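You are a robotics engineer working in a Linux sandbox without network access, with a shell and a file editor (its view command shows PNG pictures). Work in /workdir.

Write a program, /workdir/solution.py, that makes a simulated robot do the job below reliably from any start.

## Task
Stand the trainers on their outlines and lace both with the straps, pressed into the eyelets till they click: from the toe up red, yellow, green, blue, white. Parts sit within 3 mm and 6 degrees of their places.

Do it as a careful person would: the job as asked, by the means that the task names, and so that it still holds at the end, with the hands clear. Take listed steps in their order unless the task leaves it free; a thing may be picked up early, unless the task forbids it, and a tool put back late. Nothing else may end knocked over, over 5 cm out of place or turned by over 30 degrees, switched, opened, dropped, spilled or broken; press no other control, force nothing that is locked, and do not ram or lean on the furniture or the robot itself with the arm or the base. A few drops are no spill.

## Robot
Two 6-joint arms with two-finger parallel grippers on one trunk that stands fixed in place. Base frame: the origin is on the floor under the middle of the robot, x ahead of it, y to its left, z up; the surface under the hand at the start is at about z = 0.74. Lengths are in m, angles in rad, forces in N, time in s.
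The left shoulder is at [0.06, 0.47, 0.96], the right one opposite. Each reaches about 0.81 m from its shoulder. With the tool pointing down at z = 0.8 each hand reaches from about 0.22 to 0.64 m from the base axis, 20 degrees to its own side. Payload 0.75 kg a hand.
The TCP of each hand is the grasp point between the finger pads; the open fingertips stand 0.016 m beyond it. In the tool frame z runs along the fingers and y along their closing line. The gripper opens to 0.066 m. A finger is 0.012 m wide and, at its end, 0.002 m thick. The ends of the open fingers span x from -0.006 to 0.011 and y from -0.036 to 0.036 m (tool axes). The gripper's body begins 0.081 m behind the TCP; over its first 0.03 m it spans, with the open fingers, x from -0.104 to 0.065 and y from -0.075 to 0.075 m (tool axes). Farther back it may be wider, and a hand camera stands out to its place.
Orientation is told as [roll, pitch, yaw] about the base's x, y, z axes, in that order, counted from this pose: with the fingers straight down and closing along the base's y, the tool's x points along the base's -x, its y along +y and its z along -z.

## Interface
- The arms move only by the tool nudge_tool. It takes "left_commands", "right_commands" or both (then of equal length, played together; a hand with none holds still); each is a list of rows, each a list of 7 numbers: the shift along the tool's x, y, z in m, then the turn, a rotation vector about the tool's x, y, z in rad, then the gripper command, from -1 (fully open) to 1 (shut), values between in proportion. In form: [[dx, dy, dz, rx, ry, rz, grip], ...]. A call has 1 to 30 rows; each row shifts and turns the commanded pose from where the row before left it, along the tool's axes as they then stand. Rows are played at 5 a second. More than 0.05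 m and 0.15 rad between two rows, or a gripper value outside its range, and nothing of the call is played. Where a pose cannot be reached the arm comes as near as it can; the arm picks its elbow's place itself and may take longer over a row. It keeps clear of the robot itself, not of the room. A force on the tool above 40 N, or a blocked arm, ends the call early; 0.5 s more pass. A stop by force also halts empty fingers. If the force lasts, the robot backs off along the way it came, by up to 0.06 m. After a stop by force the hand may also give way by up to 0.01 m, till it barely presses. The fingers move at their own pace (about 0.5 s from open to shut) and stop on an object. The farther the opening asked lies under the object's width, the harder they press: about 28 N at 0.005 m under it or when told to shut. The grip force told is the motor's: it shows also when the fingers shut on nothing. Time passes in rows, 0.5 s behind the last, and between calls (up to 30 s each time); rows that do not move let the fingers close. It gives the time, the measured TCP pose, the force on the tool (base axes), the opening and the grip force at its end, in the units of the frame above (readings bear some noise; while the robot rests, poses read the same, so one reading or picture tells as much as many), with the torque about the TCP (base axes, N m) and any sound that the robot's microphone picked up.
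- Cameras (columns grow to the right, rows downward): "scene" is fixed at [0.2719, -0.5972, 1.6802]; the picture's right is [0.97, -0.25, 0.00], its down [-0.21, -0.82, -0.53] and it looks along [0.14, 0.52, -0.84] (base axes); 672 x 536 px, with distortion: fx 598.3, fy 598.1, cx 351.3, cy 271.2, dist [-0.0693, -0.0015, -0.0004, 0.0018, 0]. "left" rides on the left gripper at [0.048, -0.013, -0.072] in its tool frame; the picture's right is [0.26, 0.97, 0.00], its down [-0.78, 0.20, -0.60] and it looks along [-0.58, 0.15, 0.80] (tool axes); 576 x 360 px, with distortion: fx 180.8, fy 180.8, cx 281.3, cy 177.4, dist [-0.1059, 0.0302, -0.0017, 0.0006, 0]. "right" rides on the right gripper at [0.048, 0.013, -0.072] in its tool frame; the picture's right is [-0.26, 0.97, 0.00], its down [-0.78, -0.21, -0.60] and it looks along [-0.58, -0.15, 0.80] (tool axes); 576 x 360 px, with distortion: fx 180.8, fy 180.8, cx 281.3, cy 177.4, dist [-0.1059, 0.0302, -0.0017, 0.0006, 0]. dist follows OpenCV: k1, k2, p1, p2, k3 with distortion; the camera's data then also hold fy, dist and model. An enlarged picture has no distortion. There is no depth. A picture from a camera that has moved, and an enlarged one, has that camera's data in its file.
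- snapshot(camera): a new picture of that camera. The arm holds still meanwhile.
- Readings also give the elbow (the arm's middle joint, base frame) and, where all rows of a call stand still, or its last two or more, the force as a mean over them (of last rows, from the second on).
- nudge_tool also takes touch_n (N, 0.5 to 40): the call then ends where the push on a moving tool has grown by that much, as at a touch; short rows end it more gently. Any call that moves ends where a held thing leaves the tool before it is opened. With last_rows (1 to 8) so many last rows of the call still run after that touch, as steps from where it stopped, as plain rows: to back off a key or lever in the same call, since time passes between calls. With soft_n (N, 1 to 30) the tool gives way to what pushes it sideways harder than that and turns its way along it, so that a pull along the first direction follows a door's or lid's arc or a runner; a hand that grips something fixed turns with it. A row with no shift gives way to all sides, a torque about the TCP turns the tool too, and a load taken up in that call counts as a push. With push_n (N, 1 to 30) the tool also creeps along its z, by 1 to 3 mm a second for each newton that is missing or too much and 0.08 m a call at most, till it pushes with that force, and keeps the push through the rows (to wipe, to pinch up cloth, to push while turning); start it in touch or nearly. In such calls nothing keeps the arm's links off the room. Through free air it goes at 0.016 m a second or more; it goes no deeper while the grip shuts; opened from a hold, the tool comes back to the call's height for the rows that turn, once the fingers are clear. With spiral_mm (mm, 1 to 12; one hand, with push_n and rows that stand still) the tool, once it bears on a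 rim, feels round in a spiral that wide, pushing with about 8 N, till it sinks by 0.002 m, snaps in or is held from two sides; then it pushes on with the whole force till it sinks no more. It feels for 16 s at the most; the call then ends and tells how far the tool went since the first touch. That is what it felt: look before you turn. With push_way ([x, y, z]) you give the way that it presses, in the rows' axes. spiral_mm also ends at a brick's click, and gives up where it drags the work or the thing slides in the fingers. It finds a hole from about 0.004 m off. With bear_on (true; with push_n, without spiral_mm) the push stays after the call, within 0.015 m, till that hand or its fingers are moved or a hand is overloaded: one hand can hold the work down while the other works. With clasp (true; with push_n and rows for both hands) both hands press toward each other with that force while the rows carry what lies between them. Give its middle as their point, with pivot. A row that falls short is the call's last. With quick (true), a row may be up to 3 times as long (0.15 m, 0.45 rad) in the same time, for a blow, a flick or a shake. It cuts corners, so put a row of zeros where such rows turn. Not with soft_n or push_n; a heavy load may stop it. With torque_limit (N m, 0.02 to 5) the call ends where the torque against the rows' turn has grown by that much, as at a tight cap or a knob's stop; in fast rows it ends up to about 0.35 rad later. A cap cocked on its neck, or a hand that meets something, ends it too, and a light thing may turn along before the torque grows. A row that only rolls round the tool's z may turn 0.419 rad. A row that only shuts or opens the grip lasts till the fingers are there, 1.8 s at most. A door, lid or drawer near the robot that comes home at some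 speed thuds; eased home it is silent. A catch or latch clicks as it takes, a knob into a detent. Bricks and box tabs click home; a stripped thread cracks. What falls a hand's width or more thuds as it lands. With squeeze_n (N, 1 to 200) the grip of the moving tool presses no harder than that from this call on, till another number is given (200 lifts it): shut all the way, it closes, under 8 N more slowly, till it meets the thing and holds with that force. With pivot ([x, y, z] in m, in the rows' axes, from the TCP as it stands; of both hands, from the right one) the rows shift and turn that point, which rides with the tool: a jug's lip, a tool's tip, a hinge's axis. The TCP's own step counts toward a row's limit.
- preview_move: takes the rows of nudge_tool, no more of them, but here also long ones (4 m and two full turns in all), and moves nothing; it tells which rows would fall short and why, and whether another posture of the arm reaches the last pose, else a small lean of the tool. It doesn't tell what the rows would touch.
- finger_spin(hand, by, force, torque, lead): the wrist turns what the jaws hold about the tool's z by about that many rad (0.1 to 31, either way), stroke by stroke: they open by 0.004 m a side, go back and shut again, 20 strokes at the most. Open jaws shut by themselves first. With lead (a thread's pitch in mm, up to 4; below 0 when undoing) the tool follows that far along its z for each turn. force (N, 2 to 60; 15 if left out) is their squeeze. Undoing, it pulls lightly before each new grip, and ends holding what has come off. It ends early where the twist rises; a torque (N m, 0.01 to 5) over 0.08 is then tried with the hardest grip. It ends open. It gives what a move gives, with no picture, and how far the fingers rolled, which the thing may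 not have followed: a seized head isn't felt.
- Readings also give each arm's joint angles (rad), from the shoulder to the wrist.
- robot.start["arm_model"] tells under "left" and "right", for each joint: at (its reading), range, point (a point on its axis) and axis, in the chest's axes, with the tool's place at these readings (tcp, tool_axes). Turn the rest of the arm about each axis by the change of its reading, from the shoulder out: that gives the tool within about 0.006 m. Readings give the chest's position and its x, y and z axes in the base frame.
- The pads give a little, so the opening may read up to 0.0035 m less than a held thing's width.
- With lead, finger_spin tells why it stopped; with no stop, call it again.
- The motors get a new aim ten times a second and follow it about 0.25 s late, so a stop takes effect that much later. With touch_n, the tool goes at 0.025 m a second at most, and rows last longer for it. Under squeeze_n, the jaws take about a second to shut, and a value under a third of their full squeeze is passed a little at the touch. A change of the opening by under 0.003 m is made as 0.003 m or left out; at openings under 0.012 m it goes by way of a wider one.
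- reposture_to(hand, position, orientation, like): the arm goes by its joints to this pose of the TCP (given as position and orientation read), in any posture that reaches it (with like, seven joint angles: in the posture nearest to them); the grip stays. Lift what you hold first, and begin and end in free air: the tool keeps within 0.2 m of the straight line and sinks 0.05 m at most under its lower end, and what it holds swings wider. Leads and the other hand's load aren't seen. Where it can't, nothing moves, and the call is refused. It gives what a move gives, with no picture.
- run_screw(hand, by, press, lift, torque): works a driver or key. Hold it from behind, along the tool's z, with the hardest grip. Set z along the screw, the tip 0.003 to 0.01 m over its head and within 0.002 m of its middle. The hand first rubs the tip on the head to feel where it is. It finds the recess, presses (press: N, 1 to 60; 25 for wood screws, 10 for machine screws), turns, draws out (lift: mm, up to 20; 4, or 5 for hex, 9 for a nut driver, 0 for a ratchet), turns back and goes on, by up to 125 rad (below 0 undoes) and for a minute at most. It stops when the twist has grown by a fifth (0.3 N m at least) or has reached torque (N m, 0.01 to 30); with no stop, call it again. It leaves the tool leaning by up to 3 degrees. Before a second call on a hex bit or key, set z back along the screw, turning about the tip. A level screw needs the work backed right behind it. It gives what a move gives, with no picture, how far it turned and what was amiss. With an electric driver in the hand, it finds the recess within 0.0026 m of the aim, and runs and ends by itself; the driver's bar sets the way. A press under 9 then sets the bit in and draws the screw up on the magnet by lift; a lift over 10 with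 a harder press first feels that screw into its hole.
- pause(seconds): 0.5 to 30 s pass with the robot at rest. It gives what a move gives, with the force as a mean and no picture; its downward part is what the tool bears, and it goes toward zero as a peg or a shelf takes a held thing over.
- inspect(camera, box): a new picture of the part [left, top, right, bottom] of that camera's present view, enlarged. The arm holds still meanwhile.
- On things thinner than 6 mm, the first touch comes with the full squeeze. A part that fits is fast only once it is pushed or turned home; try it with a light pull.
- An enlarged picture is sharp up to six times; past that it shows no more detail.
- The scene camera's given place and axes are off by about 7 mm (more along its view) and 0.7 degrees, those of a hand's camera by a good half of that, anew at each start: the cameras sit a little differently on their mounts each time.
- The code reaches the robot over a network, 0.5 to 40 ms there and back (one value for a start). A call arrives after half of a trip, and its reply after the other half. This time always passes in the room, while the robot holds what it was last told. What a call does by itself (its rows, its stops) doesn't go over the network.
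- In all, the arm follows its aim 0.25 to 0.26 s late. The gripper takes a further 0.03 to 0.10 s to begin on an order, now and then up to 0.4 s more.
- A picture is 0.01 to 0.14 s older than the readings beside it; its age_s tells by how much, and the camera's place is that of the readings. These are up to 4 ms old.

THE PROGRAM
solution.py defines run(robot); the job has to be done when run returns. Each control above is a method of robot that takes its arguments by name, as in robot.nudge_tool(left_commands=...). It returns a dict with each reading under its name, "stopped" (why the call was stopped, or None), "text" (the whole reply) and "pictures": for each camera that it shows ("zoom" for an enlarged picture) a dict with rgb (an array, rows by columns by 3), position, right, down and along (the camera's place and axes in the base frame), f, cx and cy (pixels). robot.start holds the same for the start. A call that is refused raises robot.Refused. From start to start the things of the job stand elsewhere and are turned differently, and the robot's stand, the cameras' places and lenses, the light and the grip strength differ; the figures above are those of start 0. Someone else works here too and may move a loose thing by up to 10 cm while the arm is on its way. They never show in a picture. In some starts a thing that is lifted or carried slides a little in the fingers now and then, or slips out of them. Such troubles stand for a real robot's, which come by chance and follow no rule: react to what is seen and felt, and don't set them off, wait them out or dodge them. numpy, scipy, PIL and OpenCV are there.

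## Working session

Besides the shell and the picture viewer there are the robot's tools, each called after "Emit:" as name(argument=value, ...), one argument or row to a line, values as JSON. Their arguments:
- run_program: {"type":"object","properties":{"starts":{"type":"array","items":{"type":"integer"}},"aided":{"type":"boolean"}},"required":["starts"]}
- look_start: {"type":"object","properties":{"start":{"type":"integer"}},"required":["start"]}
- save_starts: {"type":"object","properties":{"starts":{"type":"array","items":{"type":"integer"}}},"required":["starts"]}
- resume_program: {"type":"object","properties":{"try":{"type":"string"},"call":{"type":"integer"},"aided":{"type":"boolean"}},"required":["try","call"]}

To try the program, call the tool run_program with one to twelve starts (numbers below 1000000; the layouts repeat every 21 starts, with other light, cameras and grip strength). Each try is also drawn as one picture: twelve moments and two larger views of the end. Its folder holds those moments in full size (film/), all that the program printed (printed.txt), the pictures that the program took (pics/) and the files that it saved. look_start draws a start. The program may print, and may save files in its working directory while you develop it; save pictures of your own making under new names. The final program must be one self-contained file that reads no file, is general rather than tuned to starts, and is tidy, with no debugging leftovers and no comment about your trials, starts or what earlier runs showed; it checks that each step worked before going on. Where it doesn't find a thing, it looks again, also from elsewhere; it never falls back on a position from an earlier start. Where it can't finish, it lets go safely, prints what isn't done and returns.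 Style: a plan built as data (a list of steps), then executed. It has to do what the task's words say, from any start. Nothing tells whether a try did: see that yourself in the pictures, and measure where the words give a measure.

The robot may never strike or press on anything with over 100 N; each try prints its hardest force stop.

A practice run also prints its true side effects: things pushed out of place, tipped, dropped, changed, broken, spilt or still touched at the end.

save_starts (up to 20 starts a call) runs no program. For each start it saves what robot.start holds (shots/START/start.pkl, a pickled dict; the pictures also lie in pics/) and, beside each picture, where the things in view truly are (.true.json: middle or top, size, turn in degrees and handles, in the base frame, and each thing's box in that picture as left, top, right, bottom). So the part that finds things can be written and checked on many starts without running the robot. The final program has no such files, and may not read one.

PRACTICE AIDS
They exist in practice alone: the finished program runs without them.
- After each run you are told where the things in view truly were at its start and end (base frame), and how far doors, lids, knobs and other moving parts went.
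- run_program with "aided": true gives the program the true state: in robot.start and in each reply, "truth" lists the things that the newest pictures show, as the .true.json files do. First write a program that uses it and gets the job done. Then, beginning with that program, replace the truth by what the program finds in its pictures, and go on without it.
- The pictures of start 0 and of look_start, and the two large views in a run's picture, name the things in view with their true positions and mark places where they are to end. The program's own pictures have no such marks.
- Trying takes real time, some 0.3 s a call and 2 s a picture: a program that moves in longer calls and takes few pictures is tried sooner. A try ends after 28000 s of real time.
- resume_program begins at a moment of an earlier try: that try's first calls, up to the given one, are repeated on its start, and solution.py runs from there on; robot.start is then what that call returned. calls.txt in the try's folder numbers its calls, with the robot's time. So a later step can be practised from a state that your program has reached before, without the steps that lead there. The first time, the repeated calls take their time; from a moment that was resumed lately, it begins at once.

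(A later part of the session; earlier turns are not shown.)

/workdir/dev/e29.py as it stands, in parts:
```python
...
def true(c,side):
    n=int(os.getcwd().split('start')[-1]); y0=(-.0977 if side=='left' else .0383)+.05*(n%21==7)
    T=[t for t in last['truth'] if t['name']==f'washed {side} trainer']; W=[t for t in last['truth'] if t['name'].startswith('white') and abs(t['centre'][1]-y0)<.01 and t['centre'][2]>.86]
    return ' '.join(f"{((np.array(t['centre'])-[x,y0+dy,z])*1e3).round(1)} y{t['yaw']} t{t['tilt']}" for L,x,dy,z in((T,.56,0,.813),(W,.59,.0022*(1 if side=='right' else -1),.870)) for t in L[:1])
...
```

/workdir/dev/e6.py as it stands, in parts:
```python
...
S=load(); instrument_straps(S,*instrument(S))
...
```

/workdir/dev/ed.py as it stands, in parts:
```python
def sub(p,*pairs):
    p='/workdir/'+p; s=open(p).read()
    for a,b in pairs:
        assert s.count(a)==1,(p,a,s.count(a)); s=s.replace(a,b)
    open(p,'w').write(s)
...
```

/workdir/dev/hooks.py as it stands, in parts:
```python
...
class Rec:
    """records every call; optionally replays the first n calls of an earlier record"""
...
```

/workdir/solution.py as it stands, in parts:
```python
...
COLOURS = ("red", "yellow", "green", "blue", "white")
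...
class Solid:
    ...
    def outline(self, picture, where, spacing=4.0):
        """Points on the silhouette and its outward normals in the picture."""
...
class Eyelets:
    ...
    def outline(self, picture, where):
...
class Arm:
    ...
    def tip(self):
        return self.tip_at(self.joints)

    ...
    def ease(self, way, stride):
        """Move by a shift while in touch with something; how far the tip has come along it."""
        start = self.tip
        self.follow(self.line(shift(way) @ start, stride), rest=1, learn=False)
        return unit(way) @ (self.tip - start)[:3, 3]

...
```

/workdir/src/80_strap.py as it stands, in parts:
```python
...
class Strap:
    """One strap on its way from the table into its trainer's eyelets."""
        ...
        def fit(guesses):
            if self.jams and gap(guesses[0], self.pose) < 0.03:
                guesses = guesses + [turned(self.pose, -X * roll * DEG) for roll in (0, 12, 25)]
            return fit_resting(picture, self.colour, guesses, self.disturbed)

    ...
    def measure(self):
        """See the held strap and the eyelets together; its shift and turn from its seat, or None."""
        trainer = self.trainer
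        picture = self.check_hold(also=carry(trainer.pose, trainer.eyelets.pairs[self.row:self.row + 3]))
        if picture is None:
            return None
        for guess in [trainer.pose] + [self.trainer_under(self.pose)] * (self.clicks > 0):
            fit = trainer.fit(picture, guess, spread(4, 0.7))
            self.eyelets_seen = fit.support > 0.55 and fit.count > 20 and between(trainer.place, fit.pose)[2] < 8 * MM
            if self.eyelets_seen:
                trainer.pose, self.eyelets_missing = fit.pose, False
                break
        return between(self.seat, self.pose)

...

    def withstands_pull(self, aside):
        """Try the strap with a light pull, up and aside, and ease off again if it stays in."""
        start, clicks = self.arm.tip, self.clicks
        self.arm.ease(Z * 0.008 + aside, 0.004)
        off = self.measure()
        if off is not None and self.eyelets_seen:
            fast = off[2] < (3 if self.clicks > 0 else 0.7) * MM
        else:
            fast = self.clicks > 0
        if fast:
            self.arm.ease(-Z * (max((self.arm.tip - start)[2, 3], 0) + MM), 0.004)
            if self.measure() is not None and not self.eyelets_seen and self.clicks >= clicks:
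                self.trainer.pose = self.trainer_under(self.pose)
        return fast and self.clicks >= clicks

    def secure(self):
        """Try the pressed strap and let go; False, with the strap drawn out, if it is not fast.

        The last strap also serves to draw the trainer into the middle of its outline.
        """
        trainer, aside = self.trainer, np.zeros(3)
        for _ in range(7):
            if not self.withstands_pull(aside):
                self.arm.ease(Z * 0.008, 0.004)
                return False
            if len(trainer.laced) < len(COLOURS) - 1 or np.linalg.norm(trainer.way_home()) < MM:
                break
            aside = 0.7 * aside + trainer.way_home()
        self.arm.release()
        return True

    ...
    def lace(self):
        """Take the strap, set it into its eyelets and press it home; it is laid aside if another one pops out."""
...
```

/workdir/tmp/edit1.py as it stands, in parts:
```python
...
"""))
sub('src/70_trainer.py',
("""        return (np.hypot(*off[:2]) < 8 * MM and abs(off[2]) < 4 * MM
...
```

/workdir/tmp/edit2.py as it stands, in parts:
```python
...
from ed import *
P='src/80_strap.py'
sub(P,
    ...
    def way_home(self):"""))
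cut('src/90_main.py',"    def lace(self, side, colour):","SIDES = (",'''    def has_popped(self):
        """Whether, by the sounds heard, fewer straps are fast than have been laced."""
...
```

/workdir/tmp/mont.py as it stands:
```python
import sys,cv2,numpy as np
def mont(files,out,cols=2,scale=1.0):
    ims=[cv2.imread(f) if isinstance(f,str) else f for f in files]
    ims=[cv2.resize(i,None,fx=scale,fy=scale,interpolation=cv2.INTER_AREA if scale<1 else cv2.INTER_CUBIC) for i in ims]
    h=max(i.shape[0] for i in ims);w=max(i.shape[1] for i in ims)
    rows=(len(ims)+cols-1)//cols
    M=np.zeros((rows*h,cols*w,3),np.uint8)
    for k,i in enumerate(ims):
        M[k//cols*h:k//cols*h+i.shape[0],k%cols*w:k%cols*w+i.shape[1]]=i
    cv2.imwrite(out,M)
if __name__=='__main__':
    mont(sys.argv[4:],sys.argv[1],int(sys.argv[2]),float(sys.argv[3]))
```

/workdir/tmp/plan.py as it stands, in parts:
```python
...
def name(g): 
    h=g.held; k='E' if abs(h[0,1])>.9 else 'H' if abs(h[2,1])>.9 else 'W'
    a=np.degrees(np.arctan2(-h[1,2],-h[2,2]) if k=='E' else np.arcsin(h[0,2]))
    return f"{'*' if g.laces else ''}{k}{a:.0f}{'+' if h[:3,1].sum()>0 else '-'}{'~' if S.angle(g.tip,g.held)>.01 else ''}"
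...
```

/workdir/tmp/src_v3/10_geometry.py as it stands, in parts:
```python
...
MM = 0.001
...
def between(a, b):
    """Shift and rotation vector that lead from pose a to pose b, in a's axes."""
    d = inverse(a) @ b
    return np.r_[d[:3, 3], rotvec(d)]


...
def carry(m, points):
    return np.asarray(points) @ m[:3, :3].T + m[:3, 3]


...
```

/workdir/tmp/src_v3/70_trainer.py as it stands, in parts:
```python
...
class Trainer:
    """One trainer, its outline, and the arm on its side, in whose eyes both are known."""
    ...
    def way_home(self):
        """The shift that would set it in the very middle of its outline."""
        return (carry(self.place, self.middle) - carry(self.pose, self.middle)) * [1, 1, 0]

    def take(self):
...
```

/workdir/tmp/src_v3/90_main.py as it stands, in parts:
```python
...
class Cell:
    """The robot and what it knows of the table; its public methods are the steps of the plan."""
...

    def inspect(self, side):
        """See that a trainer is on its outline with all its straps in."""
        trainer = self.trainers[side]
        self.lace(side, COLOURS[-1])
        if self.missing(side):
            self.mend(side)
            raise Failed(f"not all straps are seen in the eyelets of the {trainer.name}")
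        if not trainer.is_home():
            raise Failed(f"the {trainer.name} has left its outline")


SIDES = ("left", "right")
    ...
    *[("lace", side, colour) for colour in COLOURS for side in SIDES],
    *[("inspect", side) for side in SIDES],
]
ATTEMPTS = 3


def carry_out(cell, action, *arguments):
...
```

```bash
cd /workdir; cat dev/e6.py dev/hooks.py dev/tracer.py | head -150; grep -n "def fit_eyelets" -A28 src/*.py
```

```text
import sys,os,copy,ctypes; sys.path.insert(0,'/workdir/dev'); ctypes.CDLL('libc.so.6').mallopt(-3,1<<20)
from hooks import *; from tracer import *
S=load(); instrument_straps(S,*instrument(S))
S.Picture.__getstate__=lambda p:{k:v for k,v in dict(p.__dict__,layers={}).items() if k!='plain'}
def attach(c,robot):
    c.robot=robot
    for a in c.arms.values(): a.robot=robot
def checkpoint(c,k,task=()):
    robot=c.robot; r=robot.pause(seconds=0.5)
    attach(c,None); pickle.dump((c,k),open(f'ck{k:02d}_call{robot.k}_t{r["t"]:.2f}.pkl','wb')); attach(c,robot)
    print('== checkpoint',k,'call',robot.k,'t',r['t'],*task,flush=True); return r['t']
class Stop(BaseException): pass
def attempt(f,*a):
    import traceback
    try: f(*a)
    except S.Failed as e: print('ATTEMPT FAILED',e); return str(e)
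    except Exception as e: print('ATTEMPT Error',traceback.format_exc()[-900:]); return repr(e)
S.attempt=attempt
note=S.Arm.note
def capped(a,r):
    note(a,r)
    if r['t']>LIMIT[0]: raise Stop
S.Arm.note=capped; LIMIT=[1e9]
def resume(robot):
    if robot.start['t']==0: return S.Cell(Rec(robot)),0
    fs=sorted(glob.glob(f'/workdir/runs/*_start{os.getcwd().split("start")[-1]}/ck*_t*.pkl'),key=lambda f:(round(abs(float(f.split('_t')[-1][:-4])-robot.start['t']),2),f))
    print('resuming from',fs[0],robot.start['t']); c,k=pickle.load(open(fs[0],'rb')); attach(c,Rec(robot)); c.robot.k=int(fs[0].split('call')[1].split('_')[0])
    return c,k
@guarded
def run(robot,upto=99,step_limit=600):
    c,k=resume(robot); t=robot.start['t']
    try:
        for i,task in enumerate(S.PLAN[:upto]):
            if i<k: continue
            LIMIT[0]=t+step_limit; problem=S.carry_out(c,*task)
            if problem:
                print('STEP FAILED',task,problem)
                if task[0]!='inspect': break
            t=checkpoint(c,i+1,task)
    except Stop: print('STEP FAILED: too long',task)
    LIMIT[0]=1e9; c.survey(); import resource; u=resource.getrusage(0); print('RSS MB',u.ru_maxrss//1024,'cpu',u.ru_utime)
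"""development hooks: save pictures with overlays, log moves"""
import sys,glob,types,pickle,time,cv2,numpy as np
np.set_printoptions(precision=4,suppress=True,linewidth=200)
def load(upto='99'):
    m=types.ModuleType('S'); sys.modules['S']=m
    src=''.join(open(f).read() for f in sorted(glob.glob(__import__('os').environ.get('SRC','/workdir/src')+'/*.py')) if f.split('/')[-1][:2]<=upto)
    exec(compile(src,'/workdir/tmp/built.py','exec'),m.__dict__)
    try: open('/workdir/tmp/built.py','w').write(src)
    except OSError: pass
    return m
N=[0]
def overlay(S,pic,items,name,save=True):
    im=pic.rgb[...,::-1].copy()
    for shape,where in items:
        P,n=shape.outline(pic,where)
        uv=pic.project(S.carry(where,P))
        for u in uv[pic.shows(uv)]: cv2.circle(im,tuple((u*8).astype(int)),5,(255,0,255),-1,cv2.LINE_AA,3)
    N[0]+=1
    if save: cv2.imwrite(f'o{N[0]:03d}_{name}.jpg',im,[1,90])
    return im
def six(S,a,b):
    d=S.between(a,b); return f'{(d[:3]*1e3).round(1)} {np.degrees(d[3:]).round(1)}'
def truthT(S,t,flip=1):
    R=S.rot(S.Z*np.radians(t['yaw']))@(S.rot(S.X*flip*np.pi/2) if t['tilt']>45 else np.eye(3))
    return S.pose(R,np.array(t['centre'])-R@[0,0,.0032])
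class Rec:
    """records every call; optionally replays the first n calls of an earlier record"""
    def __init__(s,robot,replay=None,n=0):
        s.robot=robot; s.out=open('rec.pkl','wb'); s.k=0; s.n=n; s.Refused=getattr(robot,'Refused',Exception)
        s.old=read_rec(replay) if replay else None
        s.start=unpack(s.old[0][2]) if replay else robot.start
        s.put('start',{},s.start)
    def put(s,name,kw,r):
        if 'pictures' in r: r=dict(r,pictures={c:dict(p,rgb=cv2.imencode('.png',p['rgb'],[cv2.IMWRITE_PNG_COMPRESSION,1])[1]) for c,p in r['pictures'].items()})
        pickle.dump((name,kw,r),s.out); s.out.flush()
    def __getattr__(s,name):
        def call(**kw):
            s.k+=1
            if s.k<=s.n:
                assert s.old[s.k][0]==name,(s.k,name,s.old[s.k][0]); pickle.dump(s.old[s.k],s.out); return unpack(s.old[s.k][2])
            r=getattr(s.robot,name)(**kw); s.put(name,kw,r); return r
        return call
def unpack(r):
    return dict(r,pictures={c:dict(p,rgb=cv2.imdecode(p['rgb'],1)) for c,p in r['pictures'].items()}) if 'pictures' in r else r
def read_rec(path):
    out=[]; f=open(path if path.endswith('.pkl') else f'/workdir/runs/{path}/rec.pkl','rb')
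    while True:
        try: out.append(pickle.load(f))
        except (EOFError,pickle.UnpicklingError): return out
def plot(series,size=(260,200),title=''):
    """series: list of (x,y,bgr)"""
    im=np.full((size[1],size[0],3),255,np.uint8); xs=np.concatenate([s[0] for s in series]); ys=np.concatenate([s[1] for s in series])
    fx=lambda x:(10+(np.array(x)-xs.min())/(np.ptp(xs)+1e-9)*(size[0]-20)).astype(int); fy=lambda y:(size[1]-15-(np.array(y)-ys.min())/(np.ptp(ys)+1e-9)*(size[1]-35)).astype(int)
    cv2.line(im,(int(fx(0)),0),(int(fx(0)),999),(200,)*3); cv2.line(im,(0,int(fy(0))),(999,int(fy(0))),(200,)*3)
    for x,y,c in series:
        for u,v in zip(fx(x),fy(y)): cv2.circle(im,(int(u),int(v)),2,c,-1)
    cv2.putText(im,f'{title} y {ys.min():.1f}..{ys.max():.1f}',(2,11),0,.38,(0,0,0)); cv2.putText(im,f'x {xs.min():.1f}..{xs.max():.1f}',(2,size[1]-3),0,.38,(0,0,0)); cv2.rectangle(im,(0,0),(size[0]-1,size[1]-1),(0,0,0))
    return im
sys.path.insert(0,'/workdir/tmp')
from mont import mont

def guarded(f):
    def g(*a,**k):
        import traceback
        try: f(*a,**k)
        except Exception: print(traceback.format_exc())
        print('\n'*2500)
    return g
class Hybrid:
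    """replays a record from call k up to call n, then goes on with the live robot"""
    def __init__(s,run,k,n,robot):
        s.R=read_rec(run); s.k,s.n,s.robot=k,n,robot; s.start=unpack(s.R[0][2]); s.Refused=robot.Refused
    def __getattr__(s,name):
        def call(**kw):
            s.k+=1
            if s.k<=s.n:
                assert s.R[s.k][0]==name,(s.k,name); return unpack(s.R[s.k][2])
            return getattr(s.robot,name)(**kw)
        return call
"""wrap the program's functions to log and draw what they do"""
from hooks import *
def instrument(S,save=True):
    T=[0.0]
    def wrap(owner,name,after):
        f=getattr(owner,name)
        def g(*a,**k):
            try: r=f(*a,**k)
            except S.Failed as e: print(f'{T[0]:.0f}s',name,'FAILED',e); raise
            try: m=after(r,*a,**k)
            except Exception as e: m='(tracer: %r)'%e
            if m: print(f'{T[0]:.0f}s',name,m,flush=True)
            return r
        setattr(owner,name,g)
    def note(r,a,reply):
        T[0]=reply['t']
        if reply.get('stopped') or reply.get('heard'): return f"{a.name} {reply.get('heard','')} {(reply['stopped'] or '')[:90]} F {a.force}"
    wrap(S.Arm,'note',note)
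    LOG=[]
    def fol(r,a,path,*x,**k):
        LOG.append((a.name,np.array(path),a.aim.copy(),a.joints.copy(),a.lag.copy(),x,k,a.opening)); 
        if save and len(LOG)%10==0: pickle.dump(LOG,open('moves.pkl','wb'))
    wrap(S.Arm,'follow',fol)
    def ov(p,items,name):
        if save: overlay(S,p,items,f'{T[0]:03.0f}s_{name}')
    wrap(S,'find_fingers',lambda r,a:f'{a.name} {r} {(a.mount[:3,3]*1e3).round(1)}')
    def sv(r,robot):
        if save: N[0]+=1; cv2.imwrite(f'o{N[0]:03d}_scene.jpg',r.rgb[...,::-1]); pickle.dump(dict(rgb=r.rgb,f=r.f,cx=r.centre[0],cy=r.centre[1],pose=r.pose,hidden=r.hidden),open(f'scene{N[0]:03d}.pkl','wb'))
    wrap(S,'survey',sv)
    wrap(S,'spot_board',lambda r,p:'None' if r is None else f'{r[:2,3]} {np.degrees(S.yaw_of(r)):.1f}')
src/30_vision.py:215:def fit_eyelets(picture, eyelets, guess, doubt, reach=6 * MM):
src/30_vision.py-216-    """Fit a trainer by its rings, each sought within reach of where the guess has it."""
src/30_vision.py-217-    layer, middles, targets = picture.layer("metal"), [], []
src/30_vision.py-218-    for middle, _, spokes in eyelets.rings():
src/30_vision.py-219-        scale = picture.pixels_per_metre(carry(guess, middle))
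src/30_vision.py-220-        shifts = scale * lattice([-reach] * 2, [reach] * 2, 0.4 * MM)[:, None]
src/30_vision.py-221-        inner, wire, outer = (picture.project(carry(guess, middle + k * spokes)) + shifts
src/30_vision.py-222-                              for k in (0.45, 1, 1.55))
src/30_vision.py-223-        ridge = sample(layer, wire) - np.maximum(sample(layer, inner), sample(layer, outer))
src/30_vision.py-224-        score = (np.clip(ridge, -0.05, 0.15) * picture.shows(wire)).mean(1)
src/30_vision.py-225-        if score.max() > 0.05:
src/30_vision.py-226-            middles.append(middle)
src/30_vision.py-227-            targets.append(picture.project(carry(guess, middle))
src/30_vision.py-228-                           + shifts[score > 0.93 * score.max(), 0].mean(0))
src/30_vision.py-229-    centre = shift(eyelets.points.mean(0))
src/30_vision.py-230-
src/30_vision.py-231-    def residuals(six):
src/30_vision.py-232-        seen = picture.project(carry(guess @ centre @ step(six) @ inverse(centre), middles))
src/30_vision.py-233-        return np.r_[(seen - targets).ravel() / (0.3 * MM * scale), six / doubt]
src/30_vision.py-234-
src/30_vision.py-235-    if middles:
src/30_vision.py-236-        six = least_squares(residuals, np.zeros(6), x_scale=0.01, loss="soft_l1").x
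src/30_vision.py-237-        six = least_squares(residuals, six, x_scale=0.01, loss="cauchy").x
src/30_vision.py-238-        guess = guess @ centre @ step(six) @ inverse(centre)
src/30_vision.py-239-    return Fit(picture, eyelets, "metal", guess, doubt, 0.8 * MM)
src/30_vision.py-240-
src/30_vision.py-241-
src/30_vision.py-242-def find_eyelets(picture, eyelets, near, radius):
src/30_vision.py-243-    """The pose of a trainer near a point; the rows look alike, so their neighbours are tried too."""
```

```bash
cd /workdir; grep -av '^\s*$' runs/062_start60/printed.txt > /tmp/x.txt; n=$(grep -an "^239s measure" /tmp/x.txt | head -1 | cut -d: -f1); sed -n "$((n-5)),$((n+14))p" /tmp/x.txt | cut -c1-170
cat > tmp/wp2.py <<'E'
import glob,re,sys,numpy as np
J=[]
for f in sorted(glob.glob('runs/0[7-9]*/printed.txt')):
    L=[l.rstrip() for l in open(f,errors='ignore') if l.strip()]
    clicks=0; last=None
    for i,l in enumerate(L):
        if 'note' in l and 'snap' in l: clicks+=1
        if 'note' in l and 'pop' in l: clicks-=1
        if re.search(r's (pinch|thread) ',l): clicks=0; last=None
        if 's measure' in l:
            m=re.search(r'measure \[([^\]]*)\] \[([^\]]*)\] (shoe|BLIND) \[([^\]]*)\] \[([^\]]*)\]',l)
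            if m:
                v=lambda k:np.array([float(x) for x in m.group(k).split()])
                p=v(4)+np.cross(np.radians(v(5)),[0,0,100])
                if m.group(3)=='shoe':
                    if last is not None: J.append((clicks,*(p-last),*v(1),f.split('/')[1],l[:5]))
                    last=p
for c in (0,1):
    A=np.array([j[1:7] for j in J if (j[0]>0)==c]); h=np.hypot(A[:,0],A[:,1])
    print(c,len(A),'jump pct',np.percentile(h,[50,90,99,99.9,100]).round(1),'z',np.percentile(A[:,2],[0,1,50,90,99,100]).round(1),'offz',np.percentile(A[:,5],[1,50,90,99,99.9]).round(1))
    for j in J:
        if (j[0]>0)==c and np.hypot(*j[1:3])>5: print('  ',np.round(j[1:7],1),j[7:])
E
python3 tmp/wp2.py | head -50
```

```text
231s track True sup 0.77/100 [  0.7  -1.9 -10.3] [-6.5  1.  -2.6]
234s pinch True w14.8
237s note right snap  F [10.1  9.6  4.2]
238s press None [0.3 4.1 1.3] [-1.6 -4.8  2. ] F[ -5.8 -10.8   1.1]
239s ease 8 -> 0.7
239s measure [0.2 0.6 3.3] [-1.5 -4.3  1.6] shoe [-2.9  0.3 -2.6] [ 0.  -0.  -0.4] hold True w14.8 sup 0.86/42 [-0.2 -0.4 -0.1] [ 0.1 -0.1  0.4]
239s withstands_pull False w14.8
240s ease 8 -> 0.9
241s measure [-1.   8.8 18.5] [-6.9 -0.2 -0.3] BLIND [-2.9  0.3 -2.6] [ 0.  -0.  -0.4] hold True w14.8 sup 0.84/56 [-0.1 -3.  -1.1] [-7.2 -1.1  0.4]
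243s measure [-0.9  3.7 16.9] [-2.1 -0.4 -0.4] BLIND [-2.9  0.3 -2.6] [ 0.  -0.  -0.4] hold True w14.8 sup 0.89/67 [-0.  -3.9 -1.5] [-9.4 -1.5  0.1]
243s thread False [-0.9  3.7 16.9] [-2.1 -0.4 -0.4] F[-12.2 -15.9  -1.9]
253s note right  stopped in row 9 (right hand): the held thing left the tool; the commanded pose is now the F [ 0.  -0.4 -0.4]
253s check_hold False w0.0 nofit [-0.  -3.9 -1.5] [-9.4 -1.5  0.1]
253s put_aside False [ 0.53  -0.117  0.914] yaw68 up[-0.16 -0.25  0.95]
258s find [-49.9 -17.1  18.7] [-1.3  8.7 -1.1]
265s take True w0.0173 25.7N [ 1.  -0.3 -1.7] [ 1.  -0.3 -0. ]
267s carry_to True z38 [-2.5  0.  -3.9] [-0.2  0.3  0.1] grip [ 1.  -0.3 -1.7] [ 1.4 -0.  -0.2]
268s carry_to True z52 [-0.5  2.5  1.8] [ 0.1 -0.   0.4] grip [ 1.1 -0.4 -1.6] [ 1.3 -0.  -0.2]
270s carry_to True z52 [-4.2  0.5 -5.9] [-0.3  0.7  0.5] grip [ 1.  -0.4 -1.6] [ 1.4 -0.1 -0.2]
271s carry_to True z44 [-1.7  0.8 -0.1] [-0.1  0.4  0. ] grip [ 1.  -0.4 -1.6] [ 1.4 -0.1 -0.2]
0 2044 jump pct [ 0.3  0.6  1.6  7.2 13.4] z [-7.1 -1.7  0.   0.2  1.8  5.8] offz [-0.4 11.5 17.2 20.4 23.1]
   [-10.   -0.9   0.1  -0.2 -10.1   9.6] ('098_start1027', '485s ')
   [ -7.    2.2   2.5  -0.7 -13.7   7.8] ('098_start1031', '386s ')
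   [-13.2  -1.9   4.1  -1.  -13.8   6.6] ('098_start1034', '462s ')
1 1155 jump pct [ 0.9  1.9  3.7  9.7 12.4] z [-8.8 -7.   0.   2.7  7.1  9.5] offz [-1.1 -0.2 -0.1  0.2  7.5]
   [-4.2  3.2  0.5  0.  -1.  -0.4] ('072_start81', '1354s')
   [ 2.7 -5.7  1.4  0.  -1.1 -0.2] ('074_start63', '686s ')
   [ 0.5 -5.8  3.1  0.5 -1.3 -0.9] ('075_start138', '904s ')
   [-10.3  -0.2  -1.3  -0.6 -12.6   8.7] ('098_start1031', '322s ')
   [-12.4   0.1  -1.1  -0.6 -12.2   9.1] ('098_start1034', '371s ')
```

```bash
cd /workdir; cat > tmp/wp3.py <<'E'
import glob,re,sys,numpy as np
out=[]
for f in sorted(glob.glob('runs/0[5-9]*/printed.txt')):
    if '/098' in f: continue
    L=[l.rstrip() for l in open(f,errors='ignore') if l.strip()]
    clicks=0; last=None; ease=None
    for i,l in enumerate(L):
        if 'note' in l and 'snap' in l: clicks+=1
        if 'note' in l and 'pop' in l: clicks-=1
        if re.search(r's (pinch|thread) ',l): clicks=0
        m=re.search(r's ease 8 -> (\S+)',l)
        if m: ease=float(m.group(1))
        if 's measure' in l:
            m=re.search(r'measure \[([^\]]*)\] \[([^\]]*)\] (shoe|BLIND)',l)
            last=(float(m.group(1).split()[2]),m.group(3)) if m else None
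        if 'withstands_pull' in l and (clicks<=0 or 'False' in l): out.append((clicks,'True' in l,ease,last))
for c in (-1,0,1):
  for r in (False,True):
    print(c,r,[(e,l[0],l[1][0]) if l else None for k,t,e,l in out if k==c and t==r][:70])
E
python3 tmp/wp3.py
```

```text
-1 False [(4.4, 5.4, 's')]
-1 True []
0 False [(0.9, 6.6, 's'), (9.5, 9.3, 's'), (11.4, 16.0, 's'), (-0.0, 4.2, 's'), (11.3, 15.0, 's'), (7.9, 14.1, 's'), (3.3, 8.4, 's'), (8.9, 15.2, 's'), (11.7, 12.9, 's'), (5.5, 9.8, 's'), (8.6, 13.3, 's'), (11.9, 18.1, 's'), (4.8, 6.3, 's'), (8.7, 13.0, 's'), (7.9, 10.2, 's'), (4.5, 11.7, 's'), (10.7, 14.9, 's'), (1.8, 1.7, 'B'), (19.2, 22.6, 'B'), (9.2, 8.3, 'B'), (10.6, 6.7, 'B'), (8.4, 14.2, 'B'), (6.3, 1.4, 'B'), (7.1, 5.4, 'B'), (4.9, 10.4, 's'), (1.2, 9.0, 's'), (3.6, 9.7, 's'), (11.0, 16.5, 's'), (5.0, 9.8, 's'), (6.7, 12.5, 's'), (5.2, 8.4, 's'), (10.8, 17.9, 's'), (9.6, 17.1, 's'), (7.5, 9.4, 's'), (10.6, 16.9, 's'), (10.5, 17.1, 's'), (2.8, 8.8, 's'), (7.8, 11.0, 's'), (7.7, 12.4, 's'), (8.4, 13.4, 's'), (8.7, 14.2, 's'), (7.3, 13.4, 's'), (3.1, 8.0, 's'), (4.4, 6.5, 's'), (3.5, 7.7, 's'), (10.7, 16.3, 's'), (6.9, 8.3, 's'), (7.5, 13.1, 's'), (9.2, 16.0, 's'), (8.8, 15.5, 's'), (8.7, 15.2, 's'), (8.6, 14.3, 's'), (6.2, 12.1, 's'), (6.7, 12.2, 's'), (7.1, 8.7, 's'), (12.0, 16.2, 's'), (4.8, 7.9, 's'), (13.4, 17.2, 's'), (12.0, 20.4, 's'), (4.6, 8.5, 's'), (11.5, 16.4, 's'), (10.2, 13.5, 's'), (5.9, 9.4, 's'), (11.4, 15.5, 's'), (1.7, -9.9, 's'), (7.5, 11.4, 's'), (4.9, 8.4, 's'), (4.8, 9.7, 's'), (9.4, 15.9, 's'), (7.9, 13.0, 's')]
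0 True [(0.7, 6.4, 's'), (5.0, 2.6, 's'), (1.8, -1.1, 's'), (2.8, -1.4, 's'), (1.3, -0.2, 's'), (1.0, -0.2, 's'), (1.3, -0.3, 's'), (1.1, -0.3, 's'), (3.2, -0.5, 's'), (1.0, -0.2, 's'), (8.8, -16.2, 's'), (2.2, -0.4, 's')]
1 False [(0.7, 3.3, 's')]
1 True []
```

```bash
cd /workdir; for s in 1029 1032; do echo == $s; grep -a "^CEN" runs/098_start$s/printed.txt | cut -c1-125 | sed 's/y9[0-9].0//g;s/y89.0//g' | head -48; done
```

```text
== 1029
CEN l pull aside [0. 0.] est [-0.4  0.9] seen true [0.  0.7 0. ]  t0 [0.  0.9 8. ]  t1
CEN l pull aside [0. 0.] est [1.6 2.1] seen true [2.  1.7 0. ]  t0 [2.  1.9 1. ]  t0
CEN l pull aside [-1.6 -2.1] est [-0.3 -1.5] seen true [ 0.  -1.3  0. ]  t0 [ 0.  -2.1  0. ]  t0
CEN l pull aside [-0.9 -0. ] est [-1.5 -1.8] seen true [-1.  -2.3  1. ]  t0 [-2.  -2.1  1. ]  t0
CEN l pull aside [0.9 1.8] est [-1.9 -2.2] seen true [-2.  -2.3  1. ]  t0 [-2.  -2.1  1. ]  t0
CEN l pull aside [2.5 3.4] est [ 0.5 -1.7] seen true [ 1.  -1.3  0. ]  t0 [ 0.  -1.1  0. ]  t0
CEN l pull aside [1.3 4. ] est [ 0.8 -1.5] seen true [ 1.  -2.3  1. ]  t0 [ 1.  -2.1  1. ]  t0
CEN l pull aside [0.1 4.4] est [1.  0.5] seen true [ 1.  -0.3  1. ]  t1 [1.  0.9 1. ]  t1
CEN l RELEASED est [ 0.6 -0.7] sup0.96 eyelets [ 0.6 -0.6] true [ 1.  -0.3  0. ]  t0 [ 1.  -1.1  0. ]  t0
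CEN l pull aside [0. 0.] est [-1.4  0.1] seen true [-1.  -0.3  0. ]  t0 [-1.  -0.1  0. ]  t0
CEN l pull aside [ 1.4 -0.1] est [-1.9 -0.6] seen true [-2.  -1.3  0. ]  t0 [-2.  -1.1  0. ]  t0
CEN l pull aside [2.9 0.6] est [-2.1 -0.3] seen true [-2.  -0.3  1. ]  t0 [-2.  -1.1  1. ]  t0
CEN l pull aside [4.1 0.7] est [-2.3  0.4] seen true [-2.   0.7  2. ]  t1 [-2.  -1.1  2. ] y88.0 t1
CEN l pull aside [5.1 0.1] est [-1.9 -0.4] seen true [-2.  -0.3  1. ]  t1 [-2.  -1.1  1. ] y88.0 t1
CEN l pull aside [5.5 0.4] est [-1.9 -0.1] seen true [-2.  -0.3  1. ]  t1 [-2.  -1.1  1. ] y88.0 t1
CEN l pull aside [5.7 0.4] est [-1.2  0.4] seen true [-1.   0.7  1. ]  t1 [-2.  -0.1  1. ] y88.0 t1
CEN l RELEASED est [-2.4  2. ] sup0.94 eyelets [-2.3  1.4] true [-2.   1.7  0. ]  t0 [-2.   0.9  0. ]  t0
CEN l pull aside [0. 0.] est [-3.4  0.7] blind true [-2.   0.7  1. ]  t0 [-2.  -0.1  1. ]  t0
CEN l pull aside [ 3.4 -0.7] est [-2.  -0.9] blind true [-1.  -1.3  0. ]  t0 [-1.  -1.1  0. ]  t0
CEN l pull aside [4.3 0.4] est [-0.7 -0. ] blind true [ 0.  -0.3  0. ]  t0 [ 0.  -1.1  0. ]  t0
CEN l RELEASED est [0.4 0.1] sup0.94 eyelets [ 0.4 -0.5] true [ 1.  -0.3  0. ]  t0 [ 1.  -0.1  0. ]  t0
CEN l pull aside [0. 0.] est [-0.8  2.2] blind true [0.  1.7 0. ]  t0 [0.  1.9 0. ]  t0
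CEN l pull aside [ 0.8 -2.2] est [-1.9 -0.8] blind true [-1.  -1.3  0. ]  t0 [-1.  -1.1  0. ]  t0
CEN l pull aside [ 2.5 -0.8] est [-2.6 -1.3] blind true [-2.  -2.3  1. ]  t0 [-2.  -2.1  1. ]  t0
CEN l pull aside [4.4 0.8] est [-1.  -1.5] blind true [ 0.  -2.3  1. ]  t0 [ 0.  -2.1  1. ]  t0
CEN l pull aside [4. 2.] est [ 1.6 -0.4] blind true [ 2.  -1.3  0. ]  t0 [ 2.  -1.1  0. ]  t0
CEN l pull aside [1.2 1.9] est [1.2 1.9] blind true [2.  0.7 0. ]  t0 [2.  0.9 0. ]  t0
CEN l pull aside [-0.4 -0.6] est [0.1 0.7] blind true [ 1.  -0.3  0. ]  t0 [ 1.  -0.1  0. ]  t0
CEN l RELEASED est [0.3 0.5] sup0.94 eyelets [ 0.4 -0.3] true [ 1.  -0.3  0. ]  t0 [ 1.  -0.1  0. ]  t0
CEN r pull aside [0. 0.] est [ 2.7 -3. ] seen true [ 2.  -3.3  1. ]  t0 [ 2.  -3.5  1. ]  t0
CEN r pull aside [-2.7  3. ] est [-0.4 -0.2] seen true [-1.  -0.3  0. ]  t0 [-1.  -0.5  0. ]  t0
CEN r RELEASED est [-1.1 -0.5] sup0.92 eyelets [-1.3 -0.7] true [-2.  -0.3  0. ]  t0 [-2.  -0.5  0. ]  t0
CEN r pull aside [0. 0.] est [-0.6 -0.3] seen true [-2.  -0.3  0. ]  t0 [-2.  -0.5  0. ]  t0
CEN r RELEASED est [-1.2 -0.9] sup0.93 eyelets [-1.4 -0.5] true [-2.  -0.3  0. ]  t0 [-2.  -0.5  0. ]  t0
CEN r pull aside [0. 0.] est [-0.8  1. ] seen true [-2.   0.7  0. ]  t0 [-2.   0.5  0. ]  t0
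CEN r pull aside [ 0.8 -1. ] est [-1.4 -0.7] seen true [-2.  -1.3  4. ]  t1 [-3.  -0.5  4. ]  t1
CEN r pull aside [1.9 0. ] est [-1.1 -1.6] seen true [-1.  -1.3  5. ]  t1 [-2.  -1.5  5. ]  t1
CEN r pull aside [2.5 1.6] est [-0.1 -1.6] seen true [ 0.  -1.3  6. ]  t1 [-1.  -1.5  6. ]  t1
CEN r pull aside [1.8 2.8] est [0.8 1.2] seen true [0.  0.7 4. ]  t1 [-1.   2.5  5. ]  t1
CEN r pull aside [0.5 0.7] est [-1.2  1.8] blind true [-2.   0.7  4. ]  t1 [-2.   2.5  4. ]  t1
CEN r pull aside [ 1.5 -1.3] est [0.5 1. ] blind true [ 0.  -0.3  7. ]  t1 [-1.   1.5  7. ]  t1
CEN r RELEASED est [ 1.  -1.6] sup0.93 eyelets [ 1.2 -1.4] true [ 1.  -1.3  0. ]  t0 [ 1.  -0.5  0. ]  t0
CEN r pull aside [0. 0.] est [-0.8  2.9] seen true [-2.   1.7  1. ]  t1 [-2.   3.5  1. ]  t1
CEN r pull aside [ 0.8 -2.9] est [-0.8 -0.2] seen true [-2.  -0.3  0. ]  t0 [-2.  -0.5  0. ]  t0
CEN r RELEASED est [-1.9 -0.6] sup0.92 eyelets [-1.8 -0.5] true [-2.  -0.3  0. ]  t0 [-2.  -0.5  0. ]  t0
== 1032
CEN l pull aside [0. 0.] est [0.9 2.2] seen true [1.  1.7 0. ]  t0 [1.  1.9 0. ]  t0
CEN l pull aside [-0.9 -2.2] est [-0.8 -0.1] seen true [-1.  -0.3  0. ]  t0 [-1.  -0.1  0. ]  t0
CEN l RELEASED est [-1.1  0.1] sup0.97 eyelets [-0.1 -0.4] true [-1.  -0.3  0. ]  t0 [-1.  -0.1  0. ]  t0
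CEN l pull aside [0. 0.] est [-2.   1.2] blind true [-1.   0.7  0. ]  t0 [-1.   0.9  0. ]  t0
CEN l pull aside [ 2.  -1.2] est [ 0.5 -0.2] blind true [ 1.  -0.3  0. ]  t0 [ 1.  -0.1  0. ]  t0
CEN l RELEASED est [ 1.  -0.2] sup0.97 eyelets [ 2.  -0.9] true [ 2.  -0.3  0. ]  t0 [ 2.  -0.1  0. ]  t0
CEN l pull aside [0. 0.] est [-1.   1.6] blind true [0.  1.7 0. ]  t0 [0.  0.9 0. ]  t0
CEN l pull aside [ 1.  -1.6] est [-2.7 -1.1] blind true [-2.  -0.3  0. ]  t0 [-2.  -1.1  0. ] y88.0 t0
CEN l pull aside [ 3.4 -0.1] est [-2.9 -1.4] blind true [-2.  -0.3  0. ]  t0 [-2.  -1.1  1. ] y88.0 t0
CEN l pull aside [5.3 1.3] est [1.  0.3] blind true [2.  0.7 0. ]  t0 [ 1.  -0.1  0. ] y88.0 t0
CEN l pull aside [2.6 0.6] est [2. 1.] blind true [2.  0.7 1. ]  t0 [2.  0.9 1. ] y88.0 t0
CEN l pull aside [-0.1 -0.6] est [1.7 0.1] blind true [2.  0.7 1. ]  t1 [2.  0.9 1. ] y88.0 t1
CEN l pull aside [-1.7 -0.5] est [ 0.1 -0.3] blind true [ 0.  -0.3  0. ]  t0 [ 0.  -0.1  0. ] y88.0 t0
CEN l RELEASED est [ 0.5 -0.4] sup0.96 eyelets [ 1.7 -0.4] true [ 1.  -0.3  0. ]  t0 [ 1.  -0.1  0. ] y88.0 t0
CEN l pull aside [0. 0.] est [-0.5 -0.1] blind true [0.  0.7 0. ]  t0 [ 0.  -0.1  0. ] y88.0 t0
CEN l RELEASED est [-0.6 -0.1] sup0.97 eyelets [0.4 0.1] true [0.  0.7 0. ]  t0 [ 0.  -0.1  0. ] y88.0 t0
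CEN r pull aside [0. 0.] est [1.9 0.1] seen true [ 0.  -1.3  0. ]  t0 [ 0.  -1.5  0. ]  t0
CEN r pull aside [-1.9 -0.1] est [0.4 2.2] seen true [-2.   0.7  0. ]  t0 [-2.   0.5  0. ]  t0
CEN r pull aside [-1.7 -2.2] est [0.7 1.1] seen true [-1.  -0.3  0. ]  t0 [-1.   0.5  0. ]  t0
CEN r pull aside [-1.9 -2.7] est [0.9 0.3] seen true [-1.  -1.3  0. ]  t0 [-1.  -0.5  0. ]  t0
CEN r RELEASED est [-0.4 -0.7] sup0.93 eyelets [-0.6 -0.8] true [-1.  -1.3  0. ]  t0 [-1.  -0.5  0. ]  t0
CEN r pull aside [0. 0.] est [-0.1  1.2] seen true [-2.  -0.3  0. ]  t0 [-2.   0.5  0. ]  t0
CEN r pull aside [ 0.1 -1.2] est [-0.4  1.7] seen true [-2.   0.7  0. ]  t0 [-2.   0.5  1. ]  t0
CEN r pull aside [ 0.5 -2.5] est [-0.7  1.4] seen true [-2.  -0.3  1. ]  t0 [-3.   0.5  1. ]  t0
CEN r pull aside [ 1.1 -3.1] est [-1.2  0.1] seen true [-3.  -1.3  1. ]  t1 [-3.  -1.5  2. ]  t1
CEN r pull aside [ 2.  -2.3] est [-0.6  1. ] seen true [-2.  -0.3  1. ]  t0 [-3.   0.5  1. ]  t0
CEN r pull aside [ 2.  -2.5] est [-0.4  1.1] seen true [-2.  -0.3  0. ]  t0 [-2.   0.5  0. ]  t0
CEN r pull aside [ 1.8 -2.8] est [-0.   0.3] seen true [-2.  -1.3  0. ]  t0 [-2.  -0.5  0. ]  t0
CEN r RELEASED est [-0.9 -0.7] sup0.92 eyelets [-1.3 -0.6] true [-2.  -1.3  0. ]  t0 [-2.  -0.5  0. ]  t0
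CEN r pull aside [0. 0.] est [ 1.1 -0.3] seen true [ 1.  -1.3  0. ]  t0 [ 1.  -0.5  0. ]  t0
CEN r pull aside [-1.1  0.3] est [-0.6  0.7] seen true [-2.  -0.3  0. ]  t0 [-2.  -0.5  0. ]  t0
CEN r RELEASED est [-1.  0.] sup0.87 eyelets [-1.6  0.1] true [-2.  -0.3  0. ]  t0 [-2.  -0.5  0. ]  t0
CEN r pull aside [0. 0.] est [-8.  -0.7] seen true [ 2.  -2.3  6. ]  t0 [ 2.  -2.5  6. ]  t0
CEN r pull aside [0. 0.] est [3.2 0.8] blind true [ 3.  -0.3  1. ]  t0 [ 3.  -0.5  1. ] y88.0 t0
CEN r pull aside [-3.2 -0.8] est [-0.5  0.4] blind true [-1.  -0.3  0. ]  t0 [-1.  -1.5  1. ] y88.0 t0
CEN r RELEASED est [0.7 0.9] sup0.90 eyelets [0.1 1. ] true [-1.   0.7  0. ]  t0 [-1.  -0.5  0. ] y88.0 t0
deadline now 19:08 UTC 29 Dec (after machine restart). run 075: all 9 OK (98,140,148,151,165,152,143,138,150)
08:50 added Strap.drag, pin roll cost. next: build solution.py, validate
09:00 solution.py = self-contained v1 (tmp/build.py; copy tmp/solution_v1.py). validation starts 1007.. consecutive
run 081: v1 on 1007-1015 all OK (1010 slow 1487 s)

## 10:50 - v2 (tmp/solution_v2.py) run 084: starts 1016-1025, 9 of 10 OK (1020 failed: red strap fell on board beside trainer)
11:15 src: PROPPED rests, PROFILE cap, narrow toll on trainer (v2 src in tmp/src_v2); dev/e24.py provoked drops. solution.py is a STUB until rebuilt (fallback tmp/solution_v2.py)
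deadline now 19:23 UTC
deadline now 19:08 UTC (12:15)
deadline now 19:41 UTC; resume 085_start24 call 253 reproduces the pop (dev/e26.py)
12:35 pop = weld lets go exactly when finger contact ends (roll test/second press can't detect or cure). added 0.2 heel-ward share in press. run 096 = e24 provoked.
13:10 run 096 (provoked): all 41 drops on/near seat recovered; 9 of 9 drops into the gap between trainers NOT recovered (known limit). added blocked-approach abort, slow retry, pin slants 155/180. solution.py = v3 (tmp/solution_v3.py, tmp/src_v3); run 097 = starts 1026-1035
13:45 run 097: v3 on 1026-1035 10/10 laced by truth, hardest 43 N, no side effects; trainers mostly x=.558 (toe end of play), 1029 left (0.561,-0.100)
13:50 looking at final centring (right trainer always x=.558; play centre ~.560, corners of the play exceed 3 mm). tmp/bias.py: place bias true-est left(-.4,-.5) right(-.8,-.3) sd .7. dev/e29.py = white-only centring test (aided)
```

```bash
cd /workdir; for r in $(ls runs | cut -c1-3 | sort -u | awk '$1>=60'); do n=$(ls -d runs/${r}_* | wc -l); ok=$(grep -al "Both trainers\|checkpoint 19" runs/${r}_*/printed.txt 2>/dev/null | wc -l); echo -n "$r:$ok/$n "; done; echo; grep -a "STEP FAILED\|Not done" runs/0[6-9]*/printed.txt | grep -av "earlier step" | cut -c1-170 | tail -40; ls runs/097_start1026; df -h /workdir | tail -1; nproc; free -g | head -2
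```

```text
060:8/9 061:0/1 062:7/9 063:0/1 064:0/1 065:0/1 066:0/1 067:0/1 068:0/1 069:0/1 070:0/1 071:0/1 072:6/9 073:8/9 074:8/9 075:9/9 076:0/1 077:0/1 078:0/1 079:0/1 080:0/1 081:9/9 082:0/1 083:0/9 084:9/10 085:0/10 086:0/1 087:0/1 088:0/1 089:0/1 090:0/1 091:0/1 092:0/1 093:0/1 094:0/1 095:0/1 096:0/10 097:10/10 098:0/5 
runs/060_start56/printed.txt:STEP FAILED: too long ('inspect', 'right')
runs/062_start46/printed.txt:STEP FAILED: too long ('lace', 'left', 'blue')
runs/062_start59/printed.txt:STEP FAILED ('inspect', 'left') the left trainer has left its outline
runs/062_start60/printed.txt:STEP FAILED: too long ('lace', 'right', 'yellow')
runs/072_start40/printed.txt:STEP FAILED ('lace', 'right', 'white') the white strap of the right trainer was not found
runs/072_start45/printed.txt:STEP FAILED ('lace', 'right', 'white') an arm could not be drawn back
runs/072_start97/printed.txt:STEP FAILED: too long ('lace', 'left', 'red')
runs/073_start98/printed.txt:STEP FAILED ('measure', 'left') the outline of the left trainer was not seen
runs/074_start98/printed.txt:STEP FAILED: too long ('lace', 'left', 'green')
runs/076_start152/printed.txt:STEP FAILED ('stand', 'left') the left trainer is not on its outline
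runs/077_start152/printed.txt:STEP FAILED ('survey',) KeyError('scene')
runs/083_start143/printed.txt:STEP FAILED ('lace', 'right', 'yellow') a move was stopped: stopped in row 2 (left hand): the force on the tool passed its limit at 40 N (th
runs/084_start1020/printed.txt:Not done: lace left red - the red strap of the left trainer is not laced
calls.txt
film
film.png
pics
printed.txt
solution.py
/dev/vda        252G   35G   47G  43% /
2
               total        used        free      shared  buff/cache   available
Mem:               3           0           3           0           0           3
```

```bash
cd /workdir; cat dev/ed.py; cat > /tmp/p.py <<'E'
import sys; sys.path.insert(0,'/workdir/dev')
from ed import sub
sub('src/80_strap.py',
('''        """See the held strap and the eyelets together; its shift and turn from its seat, or None."""
''','''        """See the held strap and the eyelets together; its shift and turn from its seat, or None.

        A trainer that hangs on its strap can pass for one that stands a row of eyelets farther on.
        """
'''),
('''            self.eyelets_seen = fit.support > 0.55 and fit.count > 20 and between(trainer.place, fit.pose)[2] < 8 * MM
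''','''            moved = carry(fit.pose, trainer.middle) - carry(trainer.pose, trainer.middle)
            self.eyelets_seen = (fit.support > 0.55 and fit.count > 20 and between(trainer.place, fit.pose)[2] < 8 * MM
                                 and (self.clicks <= 0 or np.hypot(*moved[:2]) < 6.5 * MM))
'''),
('''    def withstands_pull(self, aside):
        """Try the strap with a light pull, up and aside, and ease off again if it stays in."""
        start, clicks = self.arm.tip, self.clicks
        self.arm.ease(Z * 0.008 + aside, 0.004)
        off = self.measure()
        if off is not None and self.eyelets_seen:
            fast = off[2] < (3 if self.clicks > 0 else 0.7) * MM
        else:
            fast = self.clicks > 0
        if fast:
            self.arm.ease(-Z * (max((self.arm.tip - start)[2, 3], 0) + MM), 0.004)
''','''    def withstands_pull(self, aside, level):
        """Try the strap with a light pull, up and aside, and ease off again to a level if it stays in."""
        arm, clicks = self.arm, self.clicks
        arm.ease(Z * (0.008 - np.clip(arm.tip[2, 3] - level, 0, 0.005)) + aside, 0.004)
        off = self.measure()
        if off is not None and self.eyelets_seen:
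            fast = off[2] < (4 if self.clicks > 0 else 0.7) * MM
        else:
            fast = self.clicks > 0
        if fast:
            arm.ease(-Z * (max(arm.tip[2, 3] - level, 0) + MM), 0.004)
'''),
('''        trainer, aside = self.trainer, np.zeros(3)
        for _ in range(7):
            if not self.withstands_pull(aside):
''','''        trainer, aside, level = self.trainer, np.zeros(3), self.arm.tip[2, 3]
        for tolerance in np.linspace(1, 2, 7) * MM:
            if not self.withstands_pull(aside, level):
'''),
('''np.linalg.norm(trainer.way_home()) < MM:''','''np.linalg.norm(trainer.way_home()) < tolerance:'''),
)
sub('src/70_trainer.py',
('''        """The shift that would set it in the very middle of its outline."""
        return (carry(self.place, self.middle) - carry(self.pose, self.middle)) * [1, 1, 0]
''','''        """The shift that would set it midway between its pegs."""
        return (carry(self.place, self.middle + 0.7 * MM * X) - carry(self.pose, self.middle)) * [1, 1, 0]
'''))
sub('src/90_main.py',
('''    def inspect(self, side):
''','''    def centre(self, side):
        """Take a laced trainer by its last strap again if it stands at the edge of its outline."""
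        trainer, last = self.trainers[side], COLOURS[-1]
        for _ in range(2):
            self.lace(side, last)
            if self.missing(side) or np.linalg.norm(trainer.way_home()) < OFF_CENTRE:
                return
            trainer.laced.remove(last)
            self.straps[side, last].lace()

    def inspect(self, side):
'''),
('''    *[("inspect", side) for side in SIDES],
''','''    *[(action, side) for action in ("centre", "inspect") for side in SIDES],
'''),
('''ATTEMPTS = 3
''','''ATTEMPTS = 3
OFF_CENTRE = 2.3 * MM
'''))
E
python3 /tmp/p.py; grep -n "withstands\|way_home" dev/tracer.py; grep -n "def attempt" -A12 src/10_geometry.py
cat > dev/e30.py <<'E'
"""full job, with truth printed at the centring; the first look of `centre` always regrips"""
from e6 import *
import e6
last={}
put=Rec.put
def put2(s,name,kw,r):
    put(s,name,kw,r)
    if name=='inspect': last['truth']=r.get('truth',[])
Rec.put=put2
def true(side):
    n=int(os.getcwd().split('start')[-1]); y0=(-.0977 if side=='left' else .0383)+.05*(n%21==7)
    T=[t for t in last['truth'] if t['name']==f'washed {side} trainer']
    return ' '.join(f"{((np.array(t['centre'])-[.56,y0,.813])*1e3).round(1)} t{t['tilt']}" for t in T[:1])
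wp=S.Strap.withstands_pull
def wp2(s,aside,level):
    r=wp(s,aside,level)
    if len(s.trainer.laced)==4: print('CEN',s.trainer.name[0],r,'aside',(aside[:2]*1e3).round(1),'est',(-S.Trainer.way_home(s.trainer)[:2]*1e3).round(1),'seen' if s.eyelets_seen else 'blind','true',true(s.trainer.name.split()[0]))
    return r
S.Strap.withstands_pull=wp2
missing=S.Cell.missing; looks={}
def missing2(c,side):
    r=missing(c,side); t=c.trainers[side]
    if len(t.laced)==5:
        looks[side]=looks.get(side,0)+1; S.OFF_CENTRE=0 if looks[side]==1 and FORCE[0] else 2.3*S.MM
        print('CEN',side[0],'LOOK',r,'est',(-S.Trainer.way_home(t)[:2]*1e3).round(1),'true',true(side))
    return r
S.Cell.missing=missing2; FORCE=[True]
E
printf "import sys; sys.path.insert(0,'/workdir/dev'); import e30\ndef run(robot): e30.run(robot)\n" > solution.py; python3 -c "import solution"
```

```text
def sub(p,*pairs):
    p='/workdir/'+p; s=open(p).read()
    for a,b in pairs:
        assert s.count(a)==1,(p,a,s.count(a)); s=s.replace(a,b)
    open(p,'w').write(s)
def cut(p,a,b,new):
    p='/workdir/'+p; s=open(p).read(); i=s.index(a); j=s.index(b,i) if b else len(s); open(p,'w').write(s[:i]+new+s[j:])
77:    for n in ('pinch','lift','lever','withstands_pull','drag'): wrap(S.Strap,n,lambda r,s,*g:f'{r} w{s.arm.opening*1e3:.1f}')
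84:    wrap(S.Trainer,'way_home',lambda r,t:f'{(r[:2]*1e3).round(1)}')
29:def attempt(action, *arguments):
30-    """Call an action; None if it has worked, else what went wrong."""
31-    try:
32-        action(*arguments)
33-    except Exception as error:
34-        return str(error) or type(error).__name__
35-    return None
36-
37-
38-# ---------------------------------------------------------------- geometry
39-
40-def unit(v):
41-    v = np.asarray(v, float)
```

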